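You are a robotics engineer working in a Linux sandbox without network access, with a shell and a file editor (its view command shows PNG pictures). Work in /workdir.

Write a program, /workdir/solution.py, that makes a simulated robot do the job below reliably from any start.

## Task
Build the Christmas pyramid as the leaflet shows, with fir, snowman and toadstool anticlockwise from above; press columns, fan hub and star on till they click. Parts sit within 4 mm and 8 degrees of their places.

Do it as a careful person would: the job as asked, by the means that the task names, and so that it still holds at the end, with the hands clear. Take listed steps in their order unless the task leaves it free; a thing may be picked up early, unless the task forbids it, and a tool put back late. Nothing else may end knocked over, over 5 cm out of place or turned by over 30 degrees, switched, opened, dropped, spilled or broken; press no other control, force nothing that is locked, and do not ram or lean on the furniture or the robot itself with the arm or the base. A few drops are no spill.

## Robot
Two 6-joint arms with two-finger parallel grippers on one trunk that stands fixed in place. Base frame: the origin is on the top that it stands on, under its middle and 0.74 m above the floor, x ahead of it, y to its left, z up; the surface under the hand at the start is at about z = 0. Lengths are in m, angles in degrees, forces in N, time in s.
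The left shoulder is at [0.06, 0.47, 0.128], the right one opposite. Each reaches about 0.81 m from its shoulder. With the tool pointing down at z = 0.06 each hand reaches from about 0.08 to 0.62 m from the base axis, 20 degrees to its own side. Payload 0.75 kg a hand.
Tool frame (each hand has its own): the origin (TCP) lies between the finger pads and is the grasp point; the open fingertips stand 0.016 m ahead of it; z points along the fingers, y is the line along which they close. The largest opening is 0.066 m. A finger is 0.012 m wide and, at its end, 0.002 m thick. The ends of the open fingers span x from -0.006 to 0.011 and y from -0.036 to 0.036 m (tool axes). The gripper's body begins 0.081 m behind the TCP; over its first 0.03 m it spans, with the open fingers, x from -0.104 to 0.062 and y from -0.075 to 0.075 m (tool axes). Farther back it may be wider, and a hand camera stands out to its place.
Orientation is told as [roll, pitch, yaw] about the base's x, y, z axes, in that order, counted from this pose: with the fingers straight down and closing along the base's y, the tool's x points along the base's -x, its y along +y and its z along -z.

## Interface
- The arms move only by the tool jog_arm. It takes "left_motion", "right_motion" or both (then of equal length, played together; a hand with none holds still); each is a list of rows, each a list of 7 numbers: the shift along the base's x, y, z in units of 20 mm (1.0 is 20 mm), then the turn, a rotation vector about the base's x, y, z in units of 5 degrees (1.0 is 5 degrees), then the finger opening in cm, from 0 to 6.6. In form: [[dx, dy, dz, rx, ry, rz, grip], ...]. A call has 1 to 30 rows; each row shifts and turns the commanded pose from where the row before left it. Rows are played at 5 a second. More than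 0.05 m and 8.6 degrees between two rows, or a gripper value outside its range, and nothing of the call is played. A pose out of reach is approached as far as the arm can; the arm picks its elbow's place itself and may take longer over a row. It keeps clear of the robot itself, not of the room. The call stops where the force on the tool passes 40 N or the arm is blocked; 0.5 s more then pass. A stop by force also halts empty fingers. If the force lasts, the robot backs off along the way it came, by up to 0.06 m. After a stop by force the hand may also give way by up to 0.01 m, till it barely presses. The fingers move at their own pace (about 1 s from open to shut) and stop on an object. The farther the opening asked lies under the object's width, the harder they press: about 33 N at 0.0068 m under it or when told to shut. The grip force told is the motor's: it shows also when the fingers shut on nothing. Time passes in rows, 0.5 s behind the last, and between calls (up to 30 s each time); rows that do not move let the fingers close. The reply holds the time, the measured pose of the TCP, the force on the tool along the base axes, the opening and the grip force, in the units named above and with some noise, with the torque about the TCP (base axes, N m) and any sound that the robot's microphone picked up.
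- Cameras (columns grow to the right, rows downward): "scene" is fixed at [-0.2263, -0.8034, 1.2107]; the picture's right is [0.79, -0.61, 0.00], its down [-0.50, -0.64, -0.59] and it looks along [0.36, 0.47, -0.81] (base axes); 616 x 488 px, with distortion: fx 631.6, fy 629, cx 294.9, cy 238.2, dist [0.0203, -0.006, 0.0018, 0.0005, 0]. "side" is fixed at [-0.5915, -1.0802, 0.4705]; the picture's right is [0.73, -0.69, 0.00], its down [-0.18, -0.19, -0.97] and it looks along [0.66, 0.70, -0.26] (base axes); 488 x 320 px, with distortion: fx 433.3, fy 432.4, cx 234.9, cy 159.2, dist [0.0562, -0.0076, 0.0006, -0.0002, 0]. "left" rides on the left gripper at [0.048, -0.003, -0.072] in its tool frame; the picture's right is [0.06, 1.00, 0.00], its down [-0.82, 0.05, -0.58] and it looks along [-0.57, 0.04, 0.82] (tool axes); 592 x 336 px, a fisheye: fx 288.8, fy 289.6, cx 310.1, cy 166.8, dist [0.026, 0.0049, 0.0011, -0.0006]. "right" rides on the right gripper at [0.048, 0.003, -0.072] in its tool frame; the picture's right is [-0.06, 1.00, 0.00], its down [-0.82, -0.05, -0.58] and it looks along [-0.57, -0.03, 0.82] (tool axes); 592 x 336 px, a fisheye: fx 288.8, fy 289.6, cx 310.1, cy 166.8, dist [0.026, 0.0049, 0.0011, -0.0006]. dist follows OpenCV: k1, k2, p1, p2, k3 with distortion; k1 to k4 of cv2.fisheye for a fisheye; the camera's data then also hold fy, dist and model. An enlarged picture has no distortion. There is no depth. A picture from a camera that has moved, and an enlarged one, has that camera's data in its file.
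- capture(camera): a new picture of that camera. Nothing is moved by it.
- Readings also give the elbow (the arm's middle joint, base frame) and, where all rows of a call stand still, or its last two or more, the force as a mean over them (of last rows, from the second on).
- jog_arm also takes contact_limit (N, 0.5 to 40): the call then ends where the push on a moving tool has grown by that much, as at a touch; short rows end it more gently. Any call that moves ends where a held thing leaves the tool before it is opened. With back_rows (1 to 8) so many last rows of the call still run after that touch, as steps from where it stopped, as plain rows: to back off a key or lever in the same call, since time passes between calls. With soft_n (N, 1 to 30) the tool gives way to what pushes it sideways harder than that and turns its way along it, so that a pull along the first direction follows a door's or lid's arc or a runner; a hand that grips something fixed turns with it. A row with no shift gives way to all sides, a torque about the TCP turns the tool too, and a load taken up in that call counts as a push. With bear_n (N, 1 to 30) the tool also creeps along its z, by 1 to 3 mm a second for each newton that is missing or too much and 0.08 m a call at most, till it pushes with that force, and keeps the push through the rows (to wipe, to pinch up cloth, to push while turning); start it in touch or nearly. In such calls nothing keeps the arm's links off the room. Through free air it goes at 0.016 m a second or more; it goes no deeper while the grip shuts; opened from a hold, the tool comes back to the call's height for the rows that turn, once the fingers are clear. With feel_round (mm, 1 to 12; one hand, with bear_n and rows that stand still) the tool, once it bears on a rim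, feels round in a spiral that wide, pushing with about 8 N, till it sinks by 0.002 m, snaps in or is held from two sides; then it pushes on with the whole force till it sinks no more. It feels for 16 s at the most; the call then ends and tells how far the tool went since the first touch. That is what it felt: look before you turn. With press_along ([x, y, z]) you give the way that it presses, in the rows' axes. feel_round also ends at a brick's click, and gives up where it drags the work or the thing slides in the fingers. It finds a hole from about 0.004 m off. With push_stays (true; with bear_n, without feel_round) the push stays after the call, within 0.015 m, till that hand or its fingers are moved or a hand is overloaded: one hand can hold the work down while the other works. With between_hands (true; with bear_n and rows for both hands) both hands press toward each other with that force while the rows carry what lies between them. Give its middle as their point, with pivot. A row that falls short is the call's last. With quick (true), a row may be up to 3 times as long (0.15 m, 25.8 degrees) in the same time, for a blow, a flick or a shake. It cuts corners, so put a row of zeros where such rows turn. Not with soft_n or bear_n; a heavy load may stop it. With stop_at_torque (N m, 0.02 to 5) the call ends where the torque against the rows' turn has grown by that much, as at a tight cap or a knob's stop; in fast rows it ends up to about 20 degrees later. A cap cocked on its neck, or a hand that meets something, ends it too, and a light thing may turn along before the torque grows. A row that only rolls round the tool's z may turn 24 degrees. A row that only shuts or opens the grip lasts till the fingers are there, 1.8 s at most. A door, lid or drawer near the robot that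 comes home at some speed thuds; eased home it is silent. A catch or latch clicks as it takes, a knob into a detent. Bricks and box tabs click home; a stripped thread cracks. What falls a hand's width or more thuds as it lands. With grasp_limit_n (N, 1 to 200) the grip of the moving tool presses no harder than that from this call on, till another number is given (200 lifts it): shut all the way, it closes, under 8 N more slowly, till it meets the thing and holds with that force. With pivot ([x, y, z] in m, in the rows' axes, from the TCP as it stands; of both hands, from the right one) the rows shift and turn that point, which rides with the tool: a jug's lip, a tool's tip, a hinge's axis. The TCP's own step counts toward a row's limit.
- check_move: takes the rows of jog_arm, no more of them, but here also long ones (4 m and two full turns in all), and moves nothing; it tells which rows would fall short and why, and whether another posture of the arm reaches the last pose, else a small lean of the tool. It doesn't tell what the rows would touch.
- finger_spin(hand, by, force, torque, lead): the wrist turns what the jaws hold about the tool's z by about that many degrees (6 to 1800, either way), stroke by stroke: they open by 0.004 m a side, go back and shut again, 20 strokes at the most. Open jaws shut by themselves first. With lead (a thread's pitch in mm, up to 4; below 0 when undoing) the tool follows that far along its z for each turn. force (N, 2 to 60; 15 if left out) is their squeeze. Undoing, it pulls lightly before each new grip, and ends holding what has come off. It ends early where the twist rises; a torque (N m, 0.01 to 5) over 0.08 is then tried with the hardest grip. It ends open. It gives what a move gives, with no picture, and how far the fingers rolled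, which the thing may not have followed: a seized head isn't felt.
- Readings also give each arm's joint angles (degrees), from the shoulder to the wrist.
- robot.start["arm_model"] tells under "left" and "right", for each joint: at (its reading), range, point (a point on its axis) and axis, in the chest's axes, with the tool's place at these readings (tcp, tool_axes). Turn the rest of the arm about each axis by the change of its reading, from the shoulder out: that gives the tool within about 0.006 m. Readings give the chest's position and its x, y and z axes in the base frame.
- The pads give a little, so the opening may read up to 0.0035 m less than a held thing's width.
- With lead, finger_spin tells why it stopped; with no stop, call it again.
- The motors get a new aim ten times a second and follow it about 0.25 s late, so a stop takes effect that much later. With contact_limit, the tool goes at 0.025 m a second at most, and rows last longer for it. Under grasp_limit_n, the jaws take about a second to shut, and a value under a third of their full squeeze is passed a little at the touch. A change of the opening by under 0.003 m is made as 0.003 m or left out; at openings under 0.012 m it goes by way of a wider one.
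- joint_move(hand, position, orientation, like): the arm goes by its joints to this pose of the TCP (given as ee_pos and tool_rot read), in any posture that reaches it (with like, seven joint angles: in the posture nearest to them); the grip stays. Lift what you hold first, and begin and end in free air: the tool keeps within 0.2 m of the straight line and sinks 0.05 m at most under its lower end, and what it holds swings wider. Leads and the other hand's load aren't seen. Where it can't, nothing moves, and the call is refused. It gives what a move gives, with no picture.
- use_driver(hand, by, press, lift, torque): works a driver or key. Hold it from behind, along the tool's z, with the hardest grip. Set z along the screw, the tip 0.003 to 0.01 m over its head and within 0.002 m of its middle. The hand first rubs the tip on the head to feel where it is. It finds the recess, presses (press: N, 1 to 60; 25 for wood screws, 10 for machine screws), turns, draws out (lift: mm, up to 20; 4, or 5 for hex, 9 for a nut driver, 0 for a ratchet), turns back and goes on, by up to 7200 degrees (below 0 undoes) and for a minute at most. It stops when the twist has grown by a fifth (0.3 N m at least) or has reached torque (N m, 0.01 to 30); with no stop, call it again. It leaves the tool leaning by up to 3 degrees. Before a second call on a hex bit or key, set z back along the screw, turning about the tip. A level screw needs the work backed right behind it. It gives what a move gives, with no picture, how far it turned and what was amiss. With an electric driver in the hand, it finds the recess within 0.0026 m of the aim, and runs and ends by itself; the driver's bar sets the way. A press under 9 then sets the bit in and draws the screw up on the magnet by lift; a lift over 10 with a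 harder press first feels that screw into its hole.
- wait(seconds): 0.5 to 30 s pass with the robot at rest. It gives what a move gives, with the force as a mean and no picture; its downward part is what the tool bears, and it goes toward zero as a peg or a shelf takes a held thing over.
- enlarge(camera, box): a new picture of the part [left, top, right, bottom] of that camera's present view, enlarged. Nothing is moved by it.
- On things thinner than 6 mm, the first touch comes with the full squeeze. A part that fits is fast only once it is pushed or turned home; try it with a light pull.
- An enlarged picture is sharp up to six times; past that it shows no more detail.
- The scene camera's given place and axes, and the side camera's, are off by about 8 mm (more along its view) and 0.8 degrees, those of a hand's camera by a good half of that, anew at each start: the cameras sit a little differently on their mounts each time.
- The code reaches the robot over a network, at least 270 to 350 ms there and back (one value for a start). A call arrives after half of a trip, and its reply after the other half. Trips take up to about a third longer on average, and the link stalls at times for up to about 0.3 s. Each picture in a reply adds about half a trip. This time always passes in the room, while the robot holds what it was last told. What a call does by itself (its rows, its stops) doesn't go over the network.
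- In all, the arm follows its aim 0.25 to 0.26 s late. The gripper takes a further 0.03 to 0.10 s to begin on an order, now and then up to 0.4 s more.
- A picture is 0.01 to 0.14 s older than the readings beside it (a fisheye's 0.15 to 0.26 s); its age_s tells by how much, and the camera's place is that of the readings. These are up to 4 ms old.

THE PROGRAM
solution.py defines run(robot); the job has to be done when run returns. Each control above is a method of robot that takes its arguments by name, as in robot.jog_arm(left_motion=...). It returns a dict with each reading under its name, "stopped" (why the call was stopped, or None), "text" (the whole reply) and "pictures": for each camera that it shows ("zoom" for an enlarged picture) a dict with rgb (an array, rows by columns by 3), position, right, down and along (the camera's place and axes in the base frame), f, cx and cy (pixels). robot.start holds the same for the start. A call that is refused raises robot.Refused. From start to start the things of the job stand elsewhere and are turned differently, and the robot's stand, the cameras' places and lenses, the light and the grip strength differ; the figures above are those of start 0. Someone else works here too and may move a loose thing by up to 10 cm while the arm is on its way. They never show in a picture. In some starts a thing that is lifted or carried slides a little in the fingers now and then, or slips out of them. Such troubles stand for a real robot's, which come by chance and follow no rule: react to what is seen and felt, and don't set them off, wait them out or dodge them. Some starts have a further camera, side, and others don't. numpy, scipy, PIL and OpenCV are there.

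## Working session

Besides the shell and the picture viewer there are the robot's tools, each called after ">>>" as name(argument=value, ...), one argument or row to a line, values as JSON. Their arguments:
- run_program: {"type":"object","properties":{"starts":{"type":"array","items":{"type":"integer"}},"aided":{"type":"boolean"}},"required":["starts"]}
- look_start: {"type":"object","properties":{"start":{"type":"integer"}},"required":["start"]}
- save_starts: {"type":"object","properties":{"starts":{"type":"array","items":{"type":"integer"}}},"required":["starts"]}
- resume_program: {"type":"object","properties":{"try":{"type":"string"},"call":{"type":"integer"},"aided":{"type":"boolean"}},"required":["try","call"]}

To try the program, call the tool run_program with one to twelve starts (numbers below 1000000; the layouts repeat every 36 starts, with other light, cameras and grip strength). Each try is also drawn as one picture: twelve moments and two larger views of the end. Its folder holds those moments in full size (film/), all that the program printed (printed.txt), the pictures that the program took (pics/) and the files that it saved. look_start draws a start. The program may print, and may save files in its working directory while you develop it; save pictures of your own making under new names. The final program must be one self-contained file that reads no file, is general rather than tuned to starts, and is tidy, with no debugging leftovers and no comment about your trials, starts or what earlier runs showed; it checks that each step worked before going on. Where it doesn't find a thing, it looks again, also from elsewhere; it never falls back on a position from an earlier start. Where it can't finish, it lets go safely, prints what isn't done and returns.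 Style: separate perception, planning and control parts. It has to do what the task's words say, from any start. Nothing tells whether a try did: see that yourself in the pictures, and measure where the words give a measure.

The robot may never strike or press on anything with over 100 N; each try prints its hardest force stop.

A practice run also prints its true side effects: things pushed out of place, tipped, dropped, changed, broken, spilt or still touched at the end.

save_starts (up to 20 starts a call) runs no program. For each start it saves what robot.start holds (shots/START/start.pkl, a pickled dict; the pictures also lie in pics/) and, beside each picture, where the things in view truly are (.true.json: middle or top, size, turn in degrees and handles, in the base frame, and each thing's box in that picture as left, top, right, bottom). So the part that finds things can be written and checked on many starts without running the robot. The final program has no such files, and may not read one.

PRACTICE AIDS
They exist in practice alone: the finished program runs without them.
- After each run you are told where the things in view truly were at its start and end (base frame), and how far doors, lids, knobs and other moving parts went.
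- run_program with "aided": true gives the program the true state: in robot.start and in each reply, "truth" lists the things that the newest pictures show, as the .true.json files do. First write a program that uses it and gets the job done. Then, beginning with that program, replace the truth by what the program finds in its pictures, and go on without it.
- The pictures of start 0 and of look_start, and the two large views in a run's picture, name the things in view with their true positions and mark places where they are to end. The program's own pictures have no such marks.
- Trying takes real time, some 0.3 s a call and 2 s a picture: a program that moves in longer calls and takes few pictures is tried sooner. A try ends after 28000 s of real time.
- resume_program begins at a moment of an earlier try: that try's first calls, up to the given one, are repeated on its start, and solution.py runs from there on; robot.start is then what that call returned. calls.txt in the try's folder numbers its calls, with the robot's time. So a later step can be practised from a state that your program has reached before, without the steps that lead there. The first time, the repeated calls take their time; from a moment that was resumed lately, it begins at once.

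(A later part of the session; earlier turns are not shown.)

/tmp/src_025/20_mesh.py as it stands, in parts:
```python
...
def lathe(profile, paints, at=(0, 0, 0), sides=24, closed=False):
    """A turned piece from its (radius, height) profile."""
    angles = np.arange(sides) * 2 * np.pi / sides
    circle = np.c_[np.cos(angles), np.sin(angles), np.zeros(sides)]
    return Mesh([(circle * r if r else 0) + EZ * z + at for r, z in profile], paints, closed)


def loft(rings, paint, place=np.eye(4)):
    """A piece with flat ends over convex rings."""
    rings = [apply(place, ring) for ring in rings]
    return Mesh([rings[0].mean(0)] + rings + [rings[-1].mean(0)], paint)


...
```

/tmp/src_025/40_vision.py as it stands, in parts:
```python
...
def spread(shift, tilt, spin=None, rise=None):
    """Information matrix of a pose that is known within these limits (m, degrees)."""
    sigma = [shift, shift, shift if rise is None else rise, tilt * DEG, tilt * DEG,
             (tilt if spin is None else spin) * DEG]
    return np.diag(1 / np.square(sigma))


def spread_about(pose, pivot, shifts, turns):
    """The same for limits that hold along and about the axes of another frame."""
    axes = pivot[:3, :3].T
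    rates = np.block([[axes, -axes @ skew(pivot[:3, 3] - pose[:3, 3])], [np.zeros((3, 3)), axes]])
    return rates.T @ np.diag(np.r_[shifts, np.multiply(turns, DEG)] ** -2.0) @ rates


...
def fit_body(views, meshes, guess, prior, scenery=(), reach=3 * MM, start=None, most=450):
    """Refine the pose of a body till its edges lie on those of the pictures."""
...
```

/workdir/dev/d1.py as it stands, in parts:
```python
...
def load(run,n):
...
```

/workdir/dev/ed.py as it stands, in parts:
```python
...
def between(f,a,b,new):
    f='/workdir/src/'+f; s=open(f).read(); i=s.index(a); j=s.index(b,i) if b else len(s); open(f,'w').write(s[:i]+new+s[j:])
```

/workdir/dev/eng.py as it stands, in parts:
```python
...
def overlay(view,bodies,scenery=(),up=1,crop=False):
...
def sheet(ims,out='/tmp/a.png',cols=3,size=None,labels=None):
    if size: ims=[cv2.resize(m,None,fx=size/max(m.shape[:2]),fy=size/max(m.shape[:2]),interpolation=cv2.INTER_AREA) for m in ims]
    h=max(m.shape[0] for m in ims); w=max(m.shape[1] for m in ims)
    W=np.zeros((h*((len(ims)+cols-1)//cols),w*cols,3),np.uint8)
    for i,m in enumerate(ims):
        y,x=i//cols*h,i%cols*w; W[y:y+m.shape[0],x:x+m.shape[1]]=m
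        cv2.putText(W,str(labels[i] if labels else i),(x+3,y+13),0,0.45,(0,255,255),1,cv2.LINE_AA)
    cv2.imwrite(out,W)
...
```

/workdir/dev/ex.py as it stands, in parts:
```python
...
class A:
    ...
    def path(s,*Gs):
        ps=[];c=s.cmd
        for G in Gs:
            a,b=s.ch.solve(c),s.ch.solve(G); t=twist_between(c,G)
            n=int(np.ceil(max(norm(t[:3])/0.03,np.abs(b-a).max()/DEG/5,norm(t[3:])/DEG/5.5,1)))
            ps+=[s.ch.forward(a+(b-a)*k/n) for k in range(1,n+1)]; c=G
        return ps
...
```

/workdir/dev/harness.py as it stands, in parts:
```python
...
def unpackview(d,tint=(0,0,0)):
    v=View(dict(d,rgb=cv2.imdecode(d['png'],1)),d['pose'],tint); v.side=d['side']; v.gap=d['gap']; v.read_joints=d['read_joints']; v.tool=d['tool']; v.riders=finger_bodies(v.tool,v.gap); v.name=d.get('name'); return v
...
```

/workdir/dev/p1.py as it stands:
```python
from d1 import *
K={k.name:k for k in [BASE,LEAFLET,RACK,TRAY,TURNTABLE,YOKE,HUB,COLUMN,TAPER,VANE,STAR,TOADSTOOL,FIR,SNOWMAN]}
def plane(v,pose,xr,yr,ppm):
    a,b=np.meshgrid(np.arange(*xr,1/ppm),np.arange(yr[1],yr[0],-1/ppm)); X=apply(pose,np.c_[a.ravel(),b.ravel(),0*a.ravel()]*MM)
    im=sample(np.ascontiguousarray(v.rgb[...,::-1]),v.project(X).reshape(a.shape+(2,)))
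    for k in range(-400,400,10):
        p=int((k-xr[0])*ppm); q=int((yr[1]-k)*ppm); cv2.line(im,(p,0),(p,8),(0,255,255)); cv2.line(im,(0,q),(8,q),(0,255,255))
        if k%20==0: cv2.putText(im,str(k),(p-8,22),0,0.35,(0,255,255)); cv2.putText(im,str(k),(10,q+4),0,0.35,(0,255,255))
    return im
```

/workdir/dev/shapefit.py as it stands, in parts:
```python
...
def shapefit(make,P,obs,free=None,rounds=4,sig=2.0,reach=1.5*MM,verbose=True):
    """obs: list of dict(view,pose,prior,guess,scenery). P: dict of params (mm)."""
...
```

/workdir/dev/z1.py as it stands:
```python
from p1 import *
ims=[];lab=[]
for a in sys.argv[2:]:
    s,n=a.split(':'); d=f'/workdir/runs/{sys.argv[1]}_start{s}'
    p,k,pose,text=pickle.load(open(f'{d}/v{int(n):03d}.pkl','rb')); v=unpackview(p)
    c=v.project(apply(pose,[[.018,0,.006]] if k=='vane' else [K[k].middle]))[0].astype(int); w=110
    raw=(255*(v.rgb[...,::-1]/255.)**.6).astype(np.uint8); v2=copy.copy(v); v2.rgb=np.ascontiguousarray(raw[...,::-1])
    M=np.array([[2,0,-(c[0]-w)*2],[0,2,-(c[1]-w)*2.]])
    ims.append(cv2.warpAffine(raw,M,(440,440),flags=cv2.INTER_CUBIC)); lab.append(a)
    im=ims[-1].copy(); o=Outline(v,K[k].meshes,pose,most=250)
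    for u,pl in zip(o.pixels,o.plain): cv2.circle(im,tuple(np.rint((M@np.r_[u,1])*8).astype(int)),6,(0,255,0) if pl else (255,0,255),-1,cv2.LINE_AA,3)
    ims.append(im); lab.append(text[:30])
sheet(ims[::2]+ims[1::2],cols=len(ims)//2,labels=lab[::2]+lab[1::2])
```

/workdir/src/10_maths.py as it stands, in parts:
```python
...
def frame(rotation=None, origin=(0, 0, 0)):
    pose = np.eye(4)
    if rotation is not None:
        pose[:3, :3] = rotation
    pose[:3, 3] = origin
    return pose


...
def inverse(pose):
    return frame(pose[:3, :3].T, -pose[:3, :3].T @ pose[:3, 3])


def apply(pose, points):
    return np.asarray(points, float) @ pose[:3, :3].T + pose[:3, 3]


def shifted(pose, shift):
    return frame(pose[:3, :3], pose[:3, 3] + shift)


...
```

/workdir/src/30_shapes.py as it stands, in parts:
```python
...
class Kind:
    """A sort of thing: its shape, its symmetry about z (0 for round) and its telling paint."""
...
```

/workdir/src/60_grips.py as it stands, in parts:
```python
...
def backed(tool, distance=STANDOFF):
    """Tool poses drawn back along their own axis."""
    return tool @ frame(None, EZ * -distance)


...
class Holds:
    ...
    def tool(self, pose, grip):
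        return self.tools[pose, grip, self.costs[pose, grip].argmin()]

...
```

View /tmp/a.png

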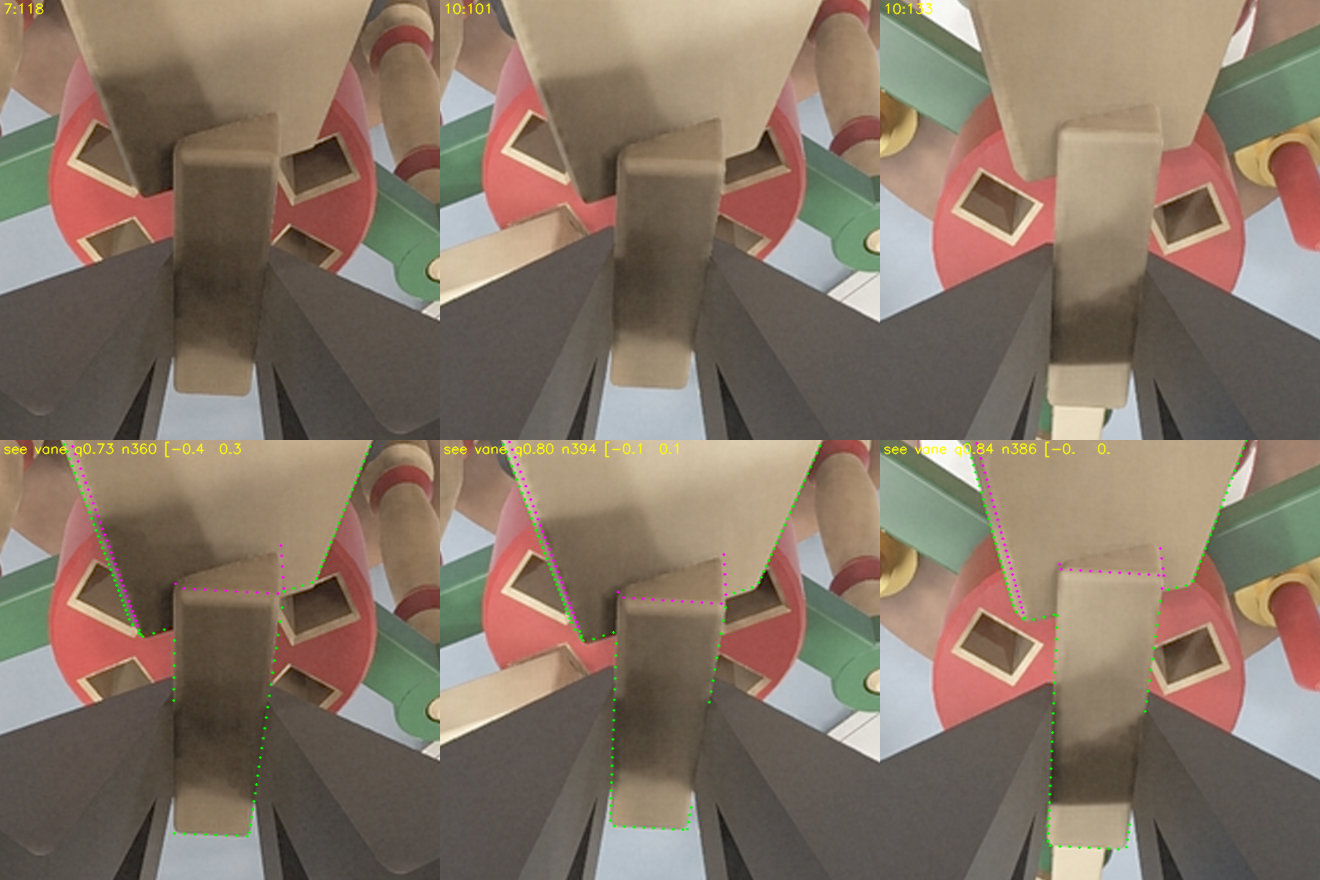

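```bash
cd /workdir/dev; cat shapefit.py f_vane.py | cut -c1-260; sed -n 1,97p ../src/20_mesh.py
```

```text
from eng import *
def shapefit(make,P,obs,free=None,rounds=4,sig=2.0,reach=1.5*MM,verbose=True):
    """obs: list of dict(view,pose,prior,guess,scenery). P: dict of params (mm)."""
    P=dict(P); free=free or list(P); P0=dict(P)
    for rd in range(rounds):
        cache={}
        def get(arg):
            if arg not in cache:
                meshes=make(P,*arg); V=[np.vstack([m.verts for m in make({**P,k:P[k]+0.01},*arg)]) for k in free]
                V0=np.vstack([m.verts for m in meshes]); cache[arg]=meshes,(np.array(V)-V0)/0.01,np.cumsum([0]+[len(m.verts) for m in meshes])
            return cache[arg]
        H=np.eye(len(free))/sig**2; g=np.array([(P0[k]-P[k]) for k in free])/sig**2; qs=[]
        wid=max(0.25*MM,reach*0.6**rd)
        for o in obs:
            meshes,dV,off=get(o.get('arg',())); v=o['view']; f=fit_body([v],meshes,o['guess'],o['prior'],o.get('scenery',()),reach=2*wid,start=o['pose'])
            if f.pose is None: qs.append(0); continue
            o['pose']=f.pose; o['fit']=f; qs.append(f.quality)
            ol=Outline(v,meshes,f.pose,o.get('scenery',()),most=1500)
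            eye=apply(inverse(f.pose),v.eye); E=np.vstack([m.visible_edges(eye)+k for m,k in zip(meshes,off)])
            e,sh=ol.source; dX=dV[:,E[e,0]]*sh+dV[:,E[e,1]]*(1-sh)
            s=max(1.0,wid*v.scale(f.pose[:3,3])*0.6); pl,me=ol.find_edges(int(2.5*s)+2)
            _,rate=ol.misfit(f.pose); Js=np.einsum('kni,ni->nk',dX@f.pose[:3,:3].T,rate[:,:3])
            votes=me*np.exp(-.5*(pl/s)**2); w=1/(votes.sum(1)+.12)/4
            J=np.c_[Js,rate]; A=J.T@(J*(w*votes.sum(1))[:,None]); b=J.T@(w*(votes*pl).sum(1)); n=len(free)
            A[n:,n:]+=o['prior']; b[n:]-=o['prior']@twist_between(o['guess'],f.pose)
            K=A[:n,n:]@np.linalg.inv(A[n:,n:]); H+=A[:n,:n]-K@A[n:,:n]; g+=b[:n]-K@b[n:]
        d=np.linalg.solve(H,g)
        for k,x in zip(free,d): P[k]+=x
    sd=np.sqrt(np.diag(np.linalg.inv(H)))
    if verbose:
        print('q',np.round(np.percentile(qs,[0,25,50,100]),2)); print(', '.join(f'{k}={P[k]:.2f}'+(f'(?{s:.1f})' if s>0.15 else '') for k,s in zip(free,sd)))
    return P
from f_rest import *
def vane(P):
    g=type('P',(),P); half=[(g.x0,g.w0),(g.x1,g.w1),(g.x2,g.w2),(g.x3,g.w3),(g.x4,g.w4)]; pts=half+[(g.x5,0)]+[(x,-w) for x,w in half[::-1]]
    sec=lambda x:[(x,y,z) for y,z in [(-g.bw+g.c,0),(g.bw-g.c,0),(g.bw,g.c),(g.bw,g.bh-g.c),(g.bw-g.c,g.bh),(-g.bw+g.c,g.bh),(-g.bw,g.bh-g.c),(-g.bw,g.c)]]
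    return [loft([sec(g.b0),sec(g.b1)],WOOD),block(-g.pa,g.pa,-g.pw,g.pw,-g.pl,0,WOOD),loft([[(x,y,z) for x,y in pts] for z in(-g.t,g.t)],WOOD,frame(rot(EX*g.roll*DEG),[0,0,g.bz]))]
Pv=dict(x0=26,w0=10,x1=71,w1=22.1,x2=76.5,w2=21.4,x3=81,w3=18.5,x4=88,w4=7.7,x5=89.5,b0=-5,b1=32.7,bw=5,bh=11,c=.5,pa=5,pw=3.9,pl=15,t=1.2,roll=30,bz=5.5)
E=lambda a,p:frame(Rotation.from_euler('xyz',a,degrees=True).as_matrix(),np.array(p)*MM)
blk=[([block(330,398,180,370,0,27.5,PALE)],np.eye(4))]
run('vane',vane,Pv,[([0,1,2,3,'vane_r5'],E([0,2,0],[387,339,28.5]),spread(3*MM,1),blk),([4,5,6,7,'vane15'],E([-38.5,11.8,153.5],[306.6,250.3,16]),spread(3*MM,2),()),(['vane25'],E([-38.5,11.8,-71],[225.5,426,15.5]),spread(3*MM,2),())],rounds=8,sig=1)
def blockm(P): g=type('P',(),P); return [block(-g.a,g.a,-g.b,g.b,0,g.h,PALE)]
for n in (15,16): print(V[n].on_level(np.array({15:[[230,108],[252,176],[82,237]],16:[[612,210],[582,243],[420,82],[388,146]]}[n],float)*1.6-[(0,0),(592,0)][n-15],0.028))
print(V[24].on_level(np.array([[97,85],[242,113],[203,296],[83,282]],float)*1.6,0.0185))
sheet(out,'/tmp/b.png',cols=4)
# ----------------------------------------------------------------------------
# Perception: solid models
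# ----------------------------------------------------------------------------

TABLE, WOOD, PALE, BROWN, GOLD, STEEL, WHITE, RED, GREEN, BLACK, HOLLOW = range(11)


class Mesh:
    """A closed skin lofted over rings (mm); a ring of one point is an apex."""

    def __init__(self, rings, paints, closed=False):
        rings = [np.atleast_2d(np.asarray(ring, float)) for ring in rings]
        count = max(len(ring) for ring in rings)
        first = np.cumsum([0] + [len(ring) for ring in rings])
        index = [first[i] + np.arange(count) % len(ring) for i, ring in enumerate(rings)]
        if closed:
            index.append(index[0])
        faces, paint = [], []
        for low, high, colour in zip(index, index[1:], np.broadcast_to(paints, len(index) - 1)):
            for face in (np.c_[low, np.roll(low, -1), np.roll(high, -1)],
                         np.c_[low, np.roll(high, -1), high]):
                if len(set(face[0])) == 3:
                    faces.append(face)
                    paint.append(np.full(count, colour))
        self.verts = np.vstack(rings) * MM
        self.faces = np.vstack(faces)
        self.paint = np.concatenate(paint)
        a, b, c = self.verts[self.faces.T]
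        if np.sum(np.cross(a, b) * c) < 0:
            self.faces = self.faces[:, ::-1]
            a, c = c, a
        self.normals = unit(np.cross(b - a, c - a))
        self.centre = (self.verts.min(0) + self.verts.max(0)) / 2
        self.radius = np.linalg.norm(self.verts - self.centre, axis=1).max()
        halves = np.sort(np.stack([self.faces, np.roll(self.faces, -1, 1)], 2).reshape(-1, 2), 1)
        order = np.lexsort(halves.T)
        self.edges = halves[order[::2]]
        self.sides = (order // 3).reshape(-1, 2)
        left, right = self.sides.T
        bent = np.sum(self.normals[left] * self.normals[right], 1) < np.cos(33 * DEG)
        self.marked = bent | (self.paint[left] != self.paint[right])

    def moved(self, pose):
        mesh = copy.copy(self)
        mesh.verts, mesh.centre = apply(pose, self.verts), apply(pose, self.centre)
        mesh.normals = self.normals @ pose[:3, :3].T
        return mesh

    def facing(self, eye):
        return np.sum(self.normals * (eye - self.verts[self.faces[:, 0]]), 1) > 0

    def visible_edges(self, eye):
        """Vertex pairs of the outline and of the creases that face the eye."""
        left, right = self.facing(eye)[self.sides.T]
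        return self.edges[(left != right) | (left & self.marked)]

    def cast(self, eye, rays):
        """Indices of the rays that hit, with the distance and the face of each hit."""
        towards = self.centre - eye
        near = np.flatnonzero(towards @ towards - np.maximum(rays @ towards, 0) ** 2 < self.radius ** 2)
        front = np.flatnonzero(self.facing(eye)) if len(near) else []
        if len(front) == 0:
            return near[:0], np.zeros(0), near[:0]
        a, b, c = self.verts[self.faces[front].T] - eye
        beams = rays[near].astype(np.float32)
        inside = np.ones((len(near), len(front)), bool)
        for p, q in ((a, b), (b, c), (c, a)):
            inside &= beams @ unit(np.cross(p, q)).astype(np.float32).T <= 0
        ray, face = np.nonzero(inside)
        normal = self.normals[front[face]]
        depth = np.sum(normal * a[face], 1) / np.minimum(np.sum(normal * rays[near[ray]], 1), -1e-9)
        order = np.lexsort((depth, ray))
        nearest = order[np.diff(ray[order], prepend=-1) != 0]
        return near[ray[nearest]], depth[nearest], front[face[nearest]]


def lathe(profile, paints, at=(0, 0, 0), sides=24, closed=False):
    """A turned piece from its (radius, height) profile."""
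    angles = np.arange(sides) * 2 * np.pi / sides
    circle = np.c_[np.cos(angles), np.sin(angles), np.zeros(sides)]
    return Mesh([(circle * r if r else 0) + EZ * z + at for r, z in profile], paints, closed)


def loft(rings, paint, place=np.eye(4)):
    """A piece with flat ends over convex rings."""
    rings = [apply(place, ring) for ring in rings]
    return Mesh([rings[0].mean(0)] + rings + [rings[-1].mean(0)], paint)


def oblong(x0, x1, y0, y1, z):
    return np.array([[x0, y0, z], [x1, y0, z], [x1, y1, z], [x0, y1, z]], float)


def block(x0, x1, y0, y1, z0, z1, paint, place=np.eye(4)):
    return loft([oblong(x0, x1, y0, y1, z0), oblong(x0, x1, y0, y1, z1)], paint, place)
```

```bash
cd /workdir/dev; cat > f_vane2.py <<'E'
from p1 import *
from shapefit import shapefit
import re
def bevel(x0,x1,y0,y1,z0,z1,c,paint):
    def sec(z,i): 
        return [(x,y,z) for x,y in [(x0+c,y0+i),(x1-c,y0+i),(x1-i,y0+c),(x1-i,y1-c),(x1-c,y1-i),(x0+c,y1-i),(x0+i,y1-c),(x0+i,y0+c)]]
    return loft([sec(z0,c*.95),sec(z0+c,0),sec(z1-c,0),sec(z1,c*.95)],paint)
def vane(P):
    g=type('P',(),P); half=[(g.x0,g.w0),(g.x1,g.w1),(g.x2,g.w2),(g.x3,g.w3),(g.x4,g.w4)]; pts=half+[(g.x5,0)]+[(x,-w) for x,w in half[::-1]]
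    return [bevel(g.b0,g.b1,-g.bw,g.bw,0,g.bh,g.c,WOOD),bevel(-g.pa,g.pa,-g.pw,g.pw,-g.pl,1,g.pc,WOOD),loft([[(x,y,z) for x,y in pts] for z in(-g.t,g.t)],WOOD,frame(rot(EX*g.roll*DEG),[0,0,g.bz]))]
Pv=dict(x0=25.9,w0=9.95,x1=71,w1=22.05,x2=76.7,w2=21.2,x3=81,w3=18.2,x4=87.7,w4=7.7,x5=89.3,b0=-5.3,b1=31.5,bw=5,bh=12,c=.6,pc=.5,pa=5,pw=4,pl=16,t=1.25,roll=30,bz=6)
def cases():
    out=[]
    for d in sorted(glob.glob('/workdir/runs/02[4-9]_start*')):
        for b in open(d+'/trace.txt').read().split('== ')[1:]:
            L=b.split('\n')
            if not L[0].startswith('vane') or 'pt[1' not in L[0] or ', 6.0]' in L[0] or '-2.0' in L[0]: continue
            n=[int(re.findall(r'\[(\d+)\]$',l)[0]) for l in b.split('!!')[0].split('\n') if 'see vane' in l]
            if len(n)<3 or b.count('pad miss')!=1: continue
            vs=[pickle.load(open(f'{d}/v{k:03d}.pkl','rb')) for k in n[:3]]
            out.append(dict(name=d[-11:]+f':{n[0]}',views=[unpackview(v[0]) for v in vs],poses=[v[2] for v in vs],stop='stop' in L[0],tries=b.count('confirm hub')-1))
    return out
if __name__=='__main__':
    C=cases(); print(len(C))
    obs=[dict(view=c['views'][i],pose=c['poses'][max(i,1)],guess=c['poses'][max(i,1)],prior=spread(1.5*MM,2)) for c in C for i in range(3)]
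    free=[k for k in Pv if k not in('x5','roll')]
    P=shapefit(vane,Pv,obs,free,rounds=5,sig=.7,reach=.8*MM); pickle.dump(P,open('/tmp/vane.pkl','wb'))
E
time timeout 500 python3 f_vane2.py
```

```text
Traceback (most recent call last):
  File "/workdir/dev/f_vane2.py", line 24, in <module>
    C=cases(); print(len(C))
  File "/workdir/dev/f_vane2.py", line 15, in cases
    for b in open(d+'/trace.txt').read().split('== ')[1:]:
             ~~~~^^^^^^^^^^^^^^^^
FileNotFoundError: [Errno 2] No such file or directory: '/workdir/runs/027_start0/trace.txt'

real	0m1.685s
user	0m1.966s
sys	0m0.156s
```

```bash
cd /workdir/dev; sed -i "s#glob.glob('/workdir/runs/02\[4-9\]_start\*')#[f[:-10] for f in glob.glob('/workdir/runs/02[4-9]_start*/trace.txt')]#" f_vane2.py; time timeout 500 python3 f_vane2.py
cat > f_vane3.py <<'E'
from f_vane2 import *
C=cases(); P=pickle.load(open('/tmp/vane.pkl','rb'))
np.set_printoptions(precision=2,suppress=True,sign=' ')
def evaluate(meshes,label,pri=((1.2,.6,1.2),(2,4,3))):
    R=[]
    for c in C:
        if c['stop']: continue
        v=c['views']; up=c['poses'][1][2,2]>.999
        f=fit_body(v[:2],meshes,c['poses'][1],spread(3*MM,.3 if up else 3,4),reach=1.5*MM)
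        held=inverse(v[1].tool)@f.pose; held=shifted(held,-EY*apply(held,[.012,0,.008])[1]); guess=v[2].tool@held
        g=fit_body(v[2:],meshes,guess,spread_about(guess,backed(v[2].tool,-.009),np.array(pri[0])*MM,pri[1]),reach=2*MM)
        tip=lambda a,b:(apply(inverse(a)@b,EZ*-.016)-EZ*-.016)*1e3
        eye=apply(inverse(g.pose),v[2].eye)
        R.append(np.r_[eye[0]>0,c['tries'],tip(guess,g.pose),tip(c['poses'][2],g.pose),f.quality,g.quality])
    R=np.array(R); print(label)
    for s in (0,1): print(' side',s,'pick->hand mean',R[R[:,0]==s,2:5].mean(0),'sd',R[R[:,0]==s,2:5].std(0),'new-old',R[R[:,0]==s,5:8].mean(0),'q',R[R[:,0]==s,8:].mean(0))
    print(' hard ones new-old x',R[R[:,1]>2,5],'y',R[R[:,1]>2,6])
if __name__=='__main__':
    evaluate(VANE.meshes,'old'); evaluate(vane(P),'new'); evaluate(vane(P),'new tight',((.6,.6,.6),(2,2,2)))
E
timeout 400 python3 f_vane3.py
```

```text
39
q [0.34 0.53 0.68 0.94]
x0=25.98, w0=9.93, x1=70.89(?0.2), w1=22.07, x2=75.49(?0.2), w2=21.55, x3=80.79(?0.2), w3=18.78(?0.2), x4=87.96(?0.2), w4=7.59(?0.3), b0=-4.54, b1=31.73, bw=4.86, bh=12.38, c=0.04, pc=0.00, pa=5.12, pw=3.97, pl=15.85, t=1.25, bz=6.37
old
 side 0 pick->hand mean [-0.18  0.21 -0.06] sd [ 0.77  0.87  0.85] new-old [-0.04 -0.02  0.03] q [ 0.7   0.61]
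 side 1 pick->hand mean [ 0.8  -0.17  0.31] sd [ 0.68  1.04  0.47] new-old [ 0.23 -0.    0.15] q [ 0.68  0.4 ]
 hard ones new-old x [-0.12  0.17 -0.18 -0.07 -0.27  2.21 -0.05] y [ 0.    0.05 -0.19 -0.05  0.02  2.27  0.09]
new
 side 0 pick->hand mean [ 0.15  0.24 -0.14] sd [ 0.91  0.86  0.93] new-old [ 0.49  0.04 -0.69] q [ 0.71  0.62]
 side 1 pick->hand mean [ 0.73 -0.32  0.25] sd [ 0.77  0.85  0.43] new-old [-0.07 -0.02  0.02] q [ 0.7   0.39]
 hard ones new-old x [ 0.54  0.12 -0.51 -0.24 -0.68  0.01 -0.66] y [ 0.1   0.18 -0.1   0.19  0.03  0.12 -0.  ]
new tight
 side 0 pick->hand mean [ 0.2   0.25 -0.22] sd [ 0.71  0.86  0.68] new-old [ 0.54  0.05 -0.77] q [ 0.71  0.62]
 side 1 pick->hand mean [ 0.56 -0.42  0.11] sd [ 0.56  0.88  0.32] new-old [-0.24 -0.12 -0.12] q [ 0.7   0.39]
 hard ones new-old x [ 0.62 -0.25 -1.07 -0.41 -0.68  0.51 -1.5 ] y [ 0.1   0.11 -0.42  0.11  0.02  0.29 -0.44]
real	0m20.477s
user	0m20.395s
sys	0m0.504s
```

```bash
cd /workdir; grep -B36 "!! the toadstool does not" runs/028_start3/trace.txt | grep -v "gap \|whole q\|checkpoint\|land" | cut -c1-130; echo; grep -B16 "!! the fir sits" runs/028_start2/trace.txt | grep -v "gap \|checkpoint\|land" | cut -c1-130; for s in 0 1 2 3 4 5 6 7 10 17; do grep -h "== \(fir\|toad\|snow\)\|!!" runs/028_start$s/trace.txt | cut -c1-64 | sed "s/^/$s/" | awk '$2<900' | grep -B1 "!!"; done
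```

```text
  345 sink to 5.5: at 9.9 off [2.1 1.1] F[1.1, 4.0, 3.2] 
  347  bear: at 9.7 F[0.8, 3.5, 5.3] 
  349 see toadstool q0.66 n273 [-1.6 -0.3  0.8 -0.6  3.7 -0.1] [18]
  349 confirm turntable q0.78 n324 [ 0.4 -0.4 -0.9 -0.   0.  -0.3] [19]
  363 sink to 5.5: at 10.0 off [2.2 1.8] F[3.1, 8.9, 2.6] 
  365  bear: at 10.0 F[0.6, 2.4, 4.8] 
  368 see toadstool q0.62 n272 [-1.  -0.1  0.5 -0.1  2.3 -0.1] [20]
  368 confirm turntable q0.79 n321 [ 0.5 -0.5 -0.8 -0.  -0.  -1.1] [21]
  382 sink to 5.5: at 10.1 off [-0.7  1.1] F[-0.5, 0.4, 1.1] 
  384  bear: at 10.2 F[-1.1, -1.7, 4.1] 
  386 see toadstool q0.65 n274 [ 0.2 -0.3  0.  -0.7 -0.4 -0.7] [22]
  386 confirm turntable q0.82 n312 [ 0.4 -0.5 -0.8  0.  -0.  -0.6] [23]
  393 sink to 5.5: at 10.8 off [1.8 0.9] F[0.9, 1.3, 1.8] 
  395  bear: at 10.4 F[0.7, 1.5, 6.0] 
  397 see toadstool q0.63 n271 [-0.1 -0.3  0.1 -0.6  0.2 -0.1] [24]
  397 confirm turntable q0.78 n305 [ 0.4 -0.5 -0.8 -0.   0.  -0.4] [25]
  411 sink to 5.5: at 10.4 off [0.7 3.2] F[2.0, 9.8, 2.4] 
  413  bear: at 10.5 F[-1.8, -0.1, 4.5] 
  416 !! the toadstool does not go into its place | 'time_s: 415.7\nleft_ee_pos: [0.3087, 0.4653, 0.3072]\nleft_tool_rot: [-1.2, -

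  252 whole q0.80 n478 [ 0.3  0.1  0.   0.1 -0.  -0.4]
  252 confirm base q0.90 n428 [-0.3  0.3  0.1  0.  -0.   0. ] [5]
  252 occupant turntable q0.79 n334 [ 1.1 -0.6 -0.6  0.  -0.9 -1.9] [6]
  252 == fir r tilt30^ pt[0.0, 0.0, 27.0] c6.1 e43  at [ 116.5 -334.1   -0.1]
  261 see fir q0.89 n215 [-0.7  0.7 -0.7 -0.  -0.   0.3] [7]
  265 see fir q0.88 n558 [-0.  -0.6 -1.5  0.1 -0.1  0.3] [8]
  265 pad miss [0.3 0.3 2. ]
  277 see fir q0.80 n291 [ 1.4  0.8 -0.4  0.  -2.5  0.3] [9]
  277 spin turntable q0.01 n107 -> [(-48, 0.93), (-54, 0.93)]
  277 whole q0.82 n343 [-1.   1.  -1.6  0.1 -0.1  1.1]
  277 confirm turntable q0.86 n438 [ 0.2 -0.4 -0.6  0.  -0.1 -3.3] [10]
  277 !! the fir sits badly in the fingers | 'time_s: 276.9\nleft_ee_pos: [0.3086, 0.4632, 0.3085]\nleft_tool_rot: [-3.6, -10.0, -
0  166 !! the left arm could not be calibrated | 'time_s: 165.6\n
1  362 == toadstool r tilt60v pt[0.0, 0.0, 27.0] c3.8 e67  at [ 4
1  378 !! the toadstool is not where it was | 'time_s: 378.1\nlef
1  465 == snowman r tilt40v pt[0.0, 0.0, 48.0] c1.1 e65  at [ 107
1  498 !! the snowman is not between the fingers | 'time_s: 497.7
1  590 == snowman r tilt40^ pt[0.0, 0.0, 48.0] c2.0 e66  at [ 107
1  608 !! the snowman is not between the fingers | 'time_s: 607.7
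--
1  795 == toadstool l tilt20v pt[0.0, 0.0, 27.0] c0.1 e113  at [2
1  804 !! the toadstool is not where it was | 'time_s: 804.5\nlef
2  252 == fir r tilt30^ pt[0.0, 0.0, 27.0] c6.1 e43  at [ 116.5 -
2  277 !! the fir sits badly in the fingers | 'time_s: 276.9\nlef
--
2  516 == snowman r tilt20v pt[0.0, 0.0, 48.0] c0.2 e68  at [ 230
2  718 !! the left arm was stopped: stopped in row 3 (left hand):
3  296 == toadstool r tilt20^ pt[0.0, 0.0, 27.0] c4.8 e52  at [ 3
3  416 !! the toadstool does not go into its place | 'time_s: 415
--
3  597 == fir r tilt20v pt[0.0, 0.0, 27.0] c0.1 e86  at [ 330.4 -
3  686 !! the vane is not between the fingers | 'time_s: 685.8\nl
4  351 == toadstool r tilt20v pt[0.0, 0.0, 27.0] c0.1 e80  at [ 2
4  434 !! the star has been moved | 'time_s: 433.6\nleft_ee_pos: 
5  267 == toadstool r tilt60v pt[0.0, 0.0, 27.0] c2.4 e64  at [ 2
5  301 !! the toadstool is not where it was | 'time_s: 300.9\nlef
5  416 == toadstool r tilt60v pt[0.0, 0.0, 27.0] c7.3 e65  at [ 2
5  443 !! the toadstool is not where it was | 'time_s: 442.6\nlef
7  265 == toadstool r tilt60v pt[0.0, 0.0, 27.0] c3.1 e82  at [ 2
7  301 !! the toadstool is not where it was | 'time_s: 300.9\nlef
17  279 == toadstool r tilt60v pt[0.0, 0.0, 27.0] c3.0 e75  at [ 2
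17  314 !! the toadstool is not where it was | 'time_s: 313.5\nlef
--
17  614 == fir r tilt20v pt[0.0, 0.0, 27.0] c0.1 e81  at [ 149.5 -
17  636 !! the fir is not where it was | 'time_s: 636.3\nleft_ee_p
```

```bash
cd /workdir/dev; grep -h "see toad" ../runs/028_start{4,6,0}/trace.txt | cut -c1-90; timeout 100 python3 z1.py 028 3:18 3:22 $(grep -h "see toad" ../runs/028_start4/trace.txt | sed -n '3p' | sed 's/.*\[\([0-9]*\)\]$/4:\1/')
```

```text
  362 see toadstool q0.86 n179 [-1.5 -1.7 -2.3  0.1 -0.1 -2.1] [19]
  367 see toadstool q0.83 n450 [-0.1  0.1 -0.5  0.2 -0.2  0.2] [20]
  382 see toadstool q0.70 n262 [-0.6 -1.  -0.  -0.3 -0.9 -0.5] [21]
  400 see toadstool q0.73 n263 [-1.3 -1.6  0.7 -2.8  1.9 -1.7] [23]
  314 see toadstool q0.75 n181 [-2.7  0.5  0.7 -0.  -0.3  0.7] [13]
  319 see toadstool q0.70 n447 [ 0.2 -0.1  0.4 -0.1 -0.4  0.1] [14]
  335 see toadstool q0.68 n259 [-0.3 -0.5 -0.2  0.3 -0.2  0.8] [15]
  485 see toadstool q0.68 n184 [-0.6 -1.2 -2.   0.  -0.  -2.4] [13]
  490 see toadstool q0.62 n466 [-0.1  0.2 -0.9  0.1  0.1  0.6] [14]
  506 see toadstool q0.65 n268 [-2.8  0.   0.2 -1.1  6.5  2.9] [15]
  524 see toadstool q0.68 n263 [-0.2 -0.7 -0.5 -2.   0.7  1.3] [17]
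```

View /tmp/a.png

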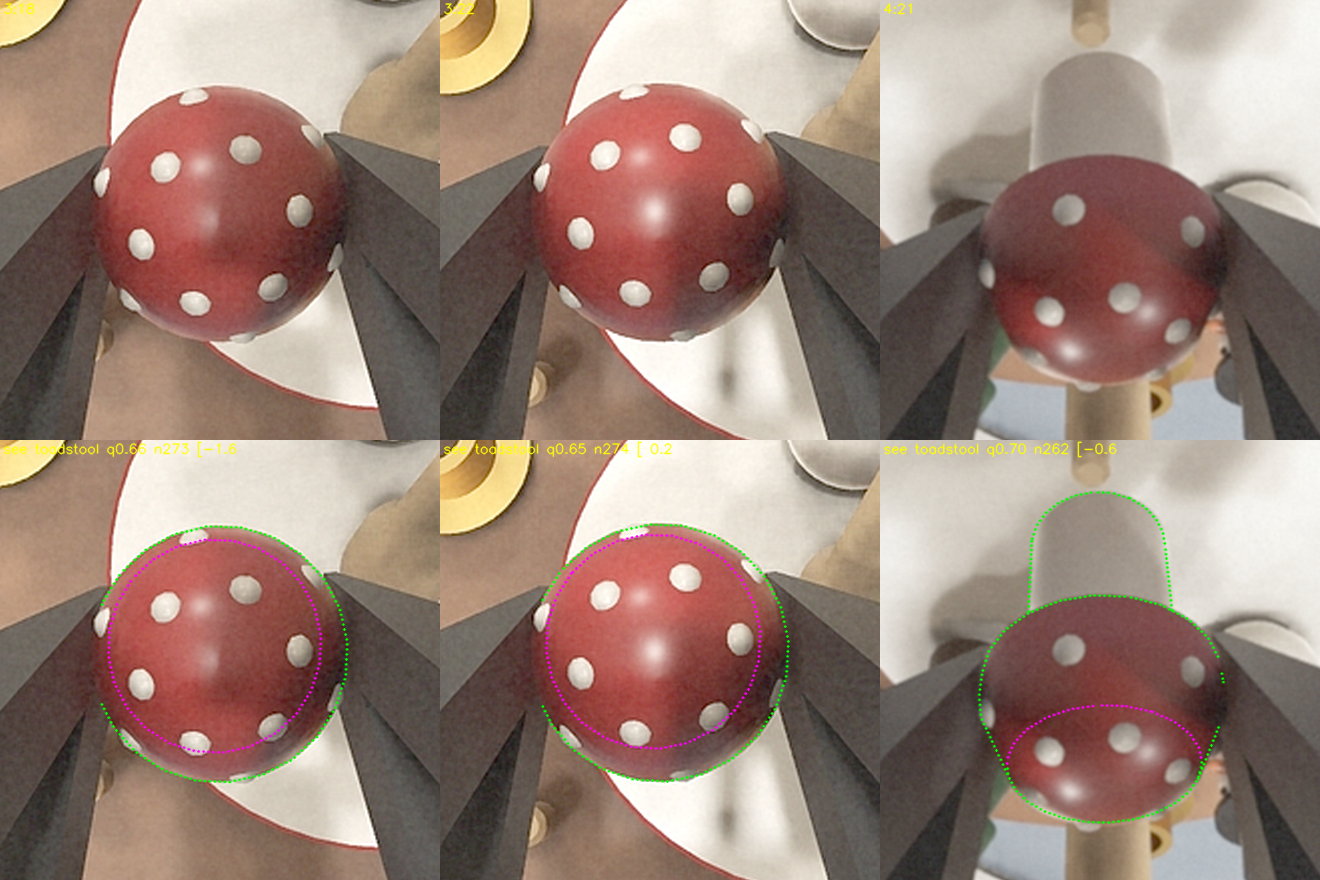

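```bash
cd /workdir/dev; cat > f_toad.py <<'E'
from p1 import *
from shapefit import shapefit
import re
def toad(P):
    g=type('P',(),P)
    return [lathe([(0,0),(g.s0,0),(g.s1,12),(g.s2,g.z0),(g.r0,g.z0),(g.r1,28.5),(g.r2,32.5),(g.r3,36),(7.5,g.z4),(3.8,g.z5),(0,g.z6)],[WHITE]*3+[RED]*7)]
P=dict(s0=9,s1=8.8,s2=8,z0=24.8,r0=14,r1=13.9,r2=12.7,r3=10.6,z4=38.8,z5=40.5,z6=41)
obs=[]
for f in sorted(glob.glob('/workdir/runs/02[4-9]_start*/trace.txt')):
    for b in open(f).read().split('== ')[1:]:
        if not b.startswith('toadstool') or 'pad miss' not in b: continue
        n=[int(re.findall(r'\[(\d+)\]$',l)[0]) for l in b.split('pad miss')[0].split('\n') if 'see toad' in l]
        vs=[pickle.load(open(f'{f[:-10]}/v{k:03d}.pkl','rb')) for k in n[:2]]
        obs+=[dict(view=unpackview(v[0]),pose=vs[1][2],guess=vs[1][2],prior=spread(1*MM,.4)) for v in vs]
print(len(obs)); P=shapefit(toad,P,obs,rounds=6,sig=1,reach=1.2*MM)
sheet([overlay(o['view'],[(toad(P),o['pose'])],crop=220) for o in obs[:24]],cols=6)
E
timeout 300 python3 f_toad.py
```

```text
36
q [0.36 0.62 0.77 0.91]
s0=9.09, s1=8.86, s2=6.11, z0=24.81, r0=13.87, r1=13.90, r2=12.12, r3=10.91, z4=38.60, z5=40.80, z6=41.00(?1.0)
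```

View /tmp/a.png

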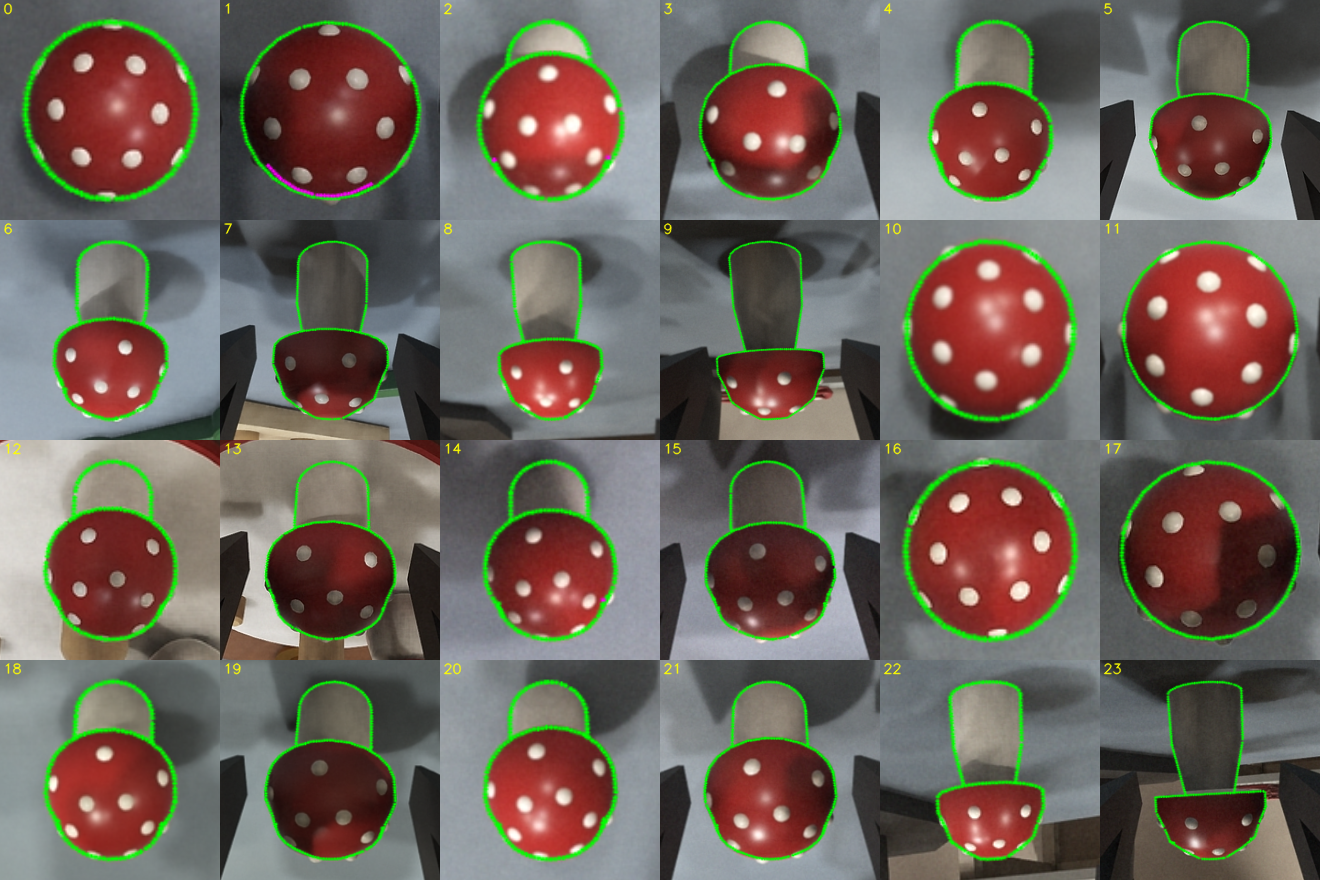

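```bash
cd /workdir/dev; cat > l4.py <<'E'
from p1 import *
import re
for f in sorted(glob.glob('/workdir/runs/02[8-9]_start*/trace.txt')+glob.glob('/workdir/runs/03*_start*/trace.txt')):
    if sys.argv[1] not in f: continue
    for b in open(f).read().split('== ')[1:]:
        L=b.split('\n')
        if L[0].split()[0] not in sys.argv[2:] or 'stop' not in L[0]: continue
        b=b.split('checkpoint')[0]
        print(f[-22:-10],L[0].split(' at ')[0],'|',*re.findall(r'gap ([\d.]+ of [\d.]+)',b)[::2],'|',*[f"{q}[{n}]" for q,n in re.findall(r'see \w+ q([\d.]+).*\[(\d+)\]\n',b)],re.findall(r'!! (.{30})',b) or '')
E
timeout 100 python3 l4.py 028 vane star
```

```text
s/028_start0 vane l tilt20v pt[10.0, 0.0, 8.0] c3.7 e102 stop | 8.9 of 9.8 8.9 of 9.8 | 0.77[112] 0.68[113] 0.84[114] 
s/028_start0 vane l tilt40^ pt[13.0, -2.0, 10.0] c10.1 e123 stop | 36.1 of 36.5 36.0 of 36.5 | 0.86[121] 0.61[122] 0.79[123] 
s/028_start1 vane l tilt35v pt[42.0, 0.0, 6.0] c3.8 e88 stop | 32.0 of 32.1 31.6 of 32.1 | 0.83[99] 0.81[100] 0.86[101] 
s/028_start1 star r tilt70^ pt[0.0, 0.0, 22.0] c9.4 e103 stop | 21.1 of 22.2 21.1 of 22.2 | 0.78[102] 0.61[103] 0.69[104] 
/028_start10 vane r tilt20v pt[10.0, 0.0, 8.0] c1.2 e109 stop | 8.9 of 9.8 8.9 of 9.8 | 0.65[25] 0.64[26] 0.74[27] 
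/028_start10 vane l tilt35v pt[42.0, 0.0, 6.0] c3.5 e128 stop | 31.3 of 32.1 31.3 of 32.1 | 0.84[28] 0.76[29] 0.89[30] 
/028_start10 star l tilt90v pt[0.0, 0.0, 22.0] c8.6 e137 stop | 20.7 of 22.2 20.7 of 22.2 | 0.63[31] 0.52[32] 0.72[33] 
/028_start10 star l tilt90^ pt[0.0, 0.0, 22.0] c8.6 e136 stop | 20.6 of 22.2 20.6 of 22.2 | 0.76[116] 0.74[117] 0.63[118] 
/028_start17 vane l tilt41^ pt[15.0, 0.0, 6.0] c4.0 e120 stop | 14.7 of 15.2 14.7 of 15.2 | 0.76[79] 0.67[80] 0.79[81] 
s/028_start2 vane l tilt19v pt[15.0, 0.0, 6.0] c4.2 e66 stop | 8.8 of 13.0 8.8 of 13.0 | 0.96[47] 0.88[48] 0.68[49] 
s/028_start2 vane l tilt35v pt[42.0, 0.0, 6.0] c2.7 e142 stop | 28.1 of 32.1 28.1 of 32.1 | 0.92[50] 0.84[51] 0.70[52] 
s/028_start2 vane l tilt60v pt[13.0, -2.0, 10.0] c6.3 e108 stop | 36.0 of 36.5 36.0 of 36.5 | 0.67[53] 0.61[54] 0.84[55] 
s/028_start2 star l tilt90^ pt[0.0, 0.0, 22.0] c7.3 e117 stop | 20.7 of 22.2 | 0.65[56] 0.51[57] ['the left arm was stopped: stop']
s/028_start2 star l tilt90v pt[0.0, 0.0, 22.0] c7.6 e117 stop | 20.7 of 22.2 20.7 of 22.2 | 0.84[63] 0.63[64] 0.75[65] 
s/028_start2 star l tilt90v pt[0.0, 0.0, 22.0] c8.1 e117 stop | 20.7 of 22.2 20.7 of 22.2 | 0.65[125] 0.58[126] 0.69[127] 
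s/028_start3 vane l tilt35v pt[42.0, 0.0, 6.0] c3.3 e145 stop | 8.7 of 32.1 | 0.98[57] 0.91[58] ['the vane is not between the fi']
s/028_start3 star l tilt80^ pt[0.0, 0.0, 22.0] c6.8 e128 stop | 20.4 of 22.2 20.4 of 22.2 | 0.67[64] 0.57[65] 0.69[66] 
s/028_start4 star l tilt80v pt[0.0, 0.0, 22.0] c8.1 e112 stop | | 0.67[27] ["the star has been moved | 'tim"]
s/028_start4 star r tilt110v pt[0.0, 0.0, 7.0] c11.1 e116 stop | 16.8 of 17.8 16.8 of 17.8 | 0.68[33] 0.64[34] 0.80[35] 
s/028_start5 vane l tilt41^ pt[15.0, 0.0, 6.0] c3.8 e137 stop | 14.6 of 15.2 8.9 of 15.2 | 0.89[66] 0.81[67] 0.28[68] 
s/028_start5 vane l tilt22v pt[15.0, 0.0, 6.0] c3.3 e129 stop | 8.7 of 13.0 8.7 of 13.0 | 0.72[69] 0.66[70] 0.36[71] 
s/028_start5 star r tilt80^ pt[0.0, 0.0, 22.0] c6.7 e115 stop | 20.7 of 22.2 20.7 of 22.2 | 0.83[72] 0.75[73] 0.61[74] 
s/028_start6 vane l tilt10^ pt[10.0, 0.0, 8.0] c2.9 e68 stop | 8.9 of 9.8 8.9 of 9.8 | 0.74[25] 0.69[26] 0.75[27] 
s/028_start6 vane l tilt70v pt[13.0, -2.0, 10.0] c4.8 e78 stop | 36.0 of 36.5 36.0 of 36.5 | 0.74[28] 0.52[29] 0.87[30] 
s/028_start6 vane r tilt20v pt[10.0, 0.0, 8.0] c1.7 e115 stop | 8.9 of 9.8 8.9 of 9.8 | 0.71[31] 0.67[32] 0.81[33] 
s/028_start6 vane l tilt50v pt[13.0, -2.0, 10.0] c4.2 e63 stop | | 0.81[108] 0.65[109] 0.49[110] ['the fingers do not get round t']
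s/028_start6 star l tilt90^ pt[0.0, 0.0, 22.0] c7.6 e128 stop | 20.8 of 22.2 20.8 of 22.2 | 0.53[119] 0.42[120] 0.59[121] 
s/028_start6 vane l tilt20v pt[10.0, 0.0, 8.0] c1.9 e116 stop | 8.9 of 9.8 8.9 of 9.8 | 0.71[131] 0.64[132] 0.78[133] 
s/028_start7 vane l tilt22v pt[15.0, 0.0, 6.0] c3.4 e128 stop | 8.8 of 13.0 8.8 of 13.0 | 0.75[43] 0.64[44] 0.52[45] 
s/028_start7 star l tilt100^ pt[0.0, 0.0, 7.0] c12.6 e125 stop | 16.8 of 17.9 16.8 of 17.9 | 0.67[46] 0.61[47] 0.70[48] 
```

```bash
cd /workdir/dev; cat > /tmp/e.py <<'E'
import sys; sys.path.insert(0,'/workdir/dev')
from ed import *
between('30_shapes','TOADSTOOL = Kind(','COLUMN = Kind(','''TOADSTOOL = Kind("toadstool", [lathe([(0, 0), (9.09, 0), (8.86, 12), (6.11, 24.8), (13.9, 24.8), (13.9, 28.5), (12.4, 32.5),
                                      (10.6, 36), (7.5, 38.7), (3.8, 40.6), (0, 41)], [WHITE] * 3 + [RED] * 7)], 0, RED)
''')
E
cat ed.py; sed -n 1,94p ../src/10_maths.py | grep -A3 "^def " | grep "^def \|\"\"\""
```

```text
def sub(f,a,b):
    f='/workdir/src/'+f; s=open(f).read(); assert s.count(a)==1,(f,a,s.count(a)); open(f,'w').write(s.replace(a,b))
def between(f,a,b,new):
    f='/workdir/src/'+f; s=open(f).read(); i=s.index(a); j=s.index(b,i) if b else len(s); open(f,'w').write(s[:i]+new+s[j:])
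def unit(v):
def norm(v):
def wrap(angle, period=2 * np.pi):
def skew(v):
def rot(vector):
    """Rotation matrix of a rotation vector."""
def rotvec(matrix):
def turn_between(a, b):
    """The shortest rotation that takes direction a to direction b."""
def angle_between(a, b):
def frame(rotation=None, origin=(0, 0, 0)):
def upright(origin, yaw=0.0):
def turns_about_z(angles):
def heading(pose):
def inverse(pose):
def apply(pose, points):
def shifted(pose, shift):
def nudged(pose, twist):
    """The pose shifted by twist[:3] and turned about its origin by twist[3:]."""
def twist_between(start, end):
def polar(radius, angle, z=0.0):
```

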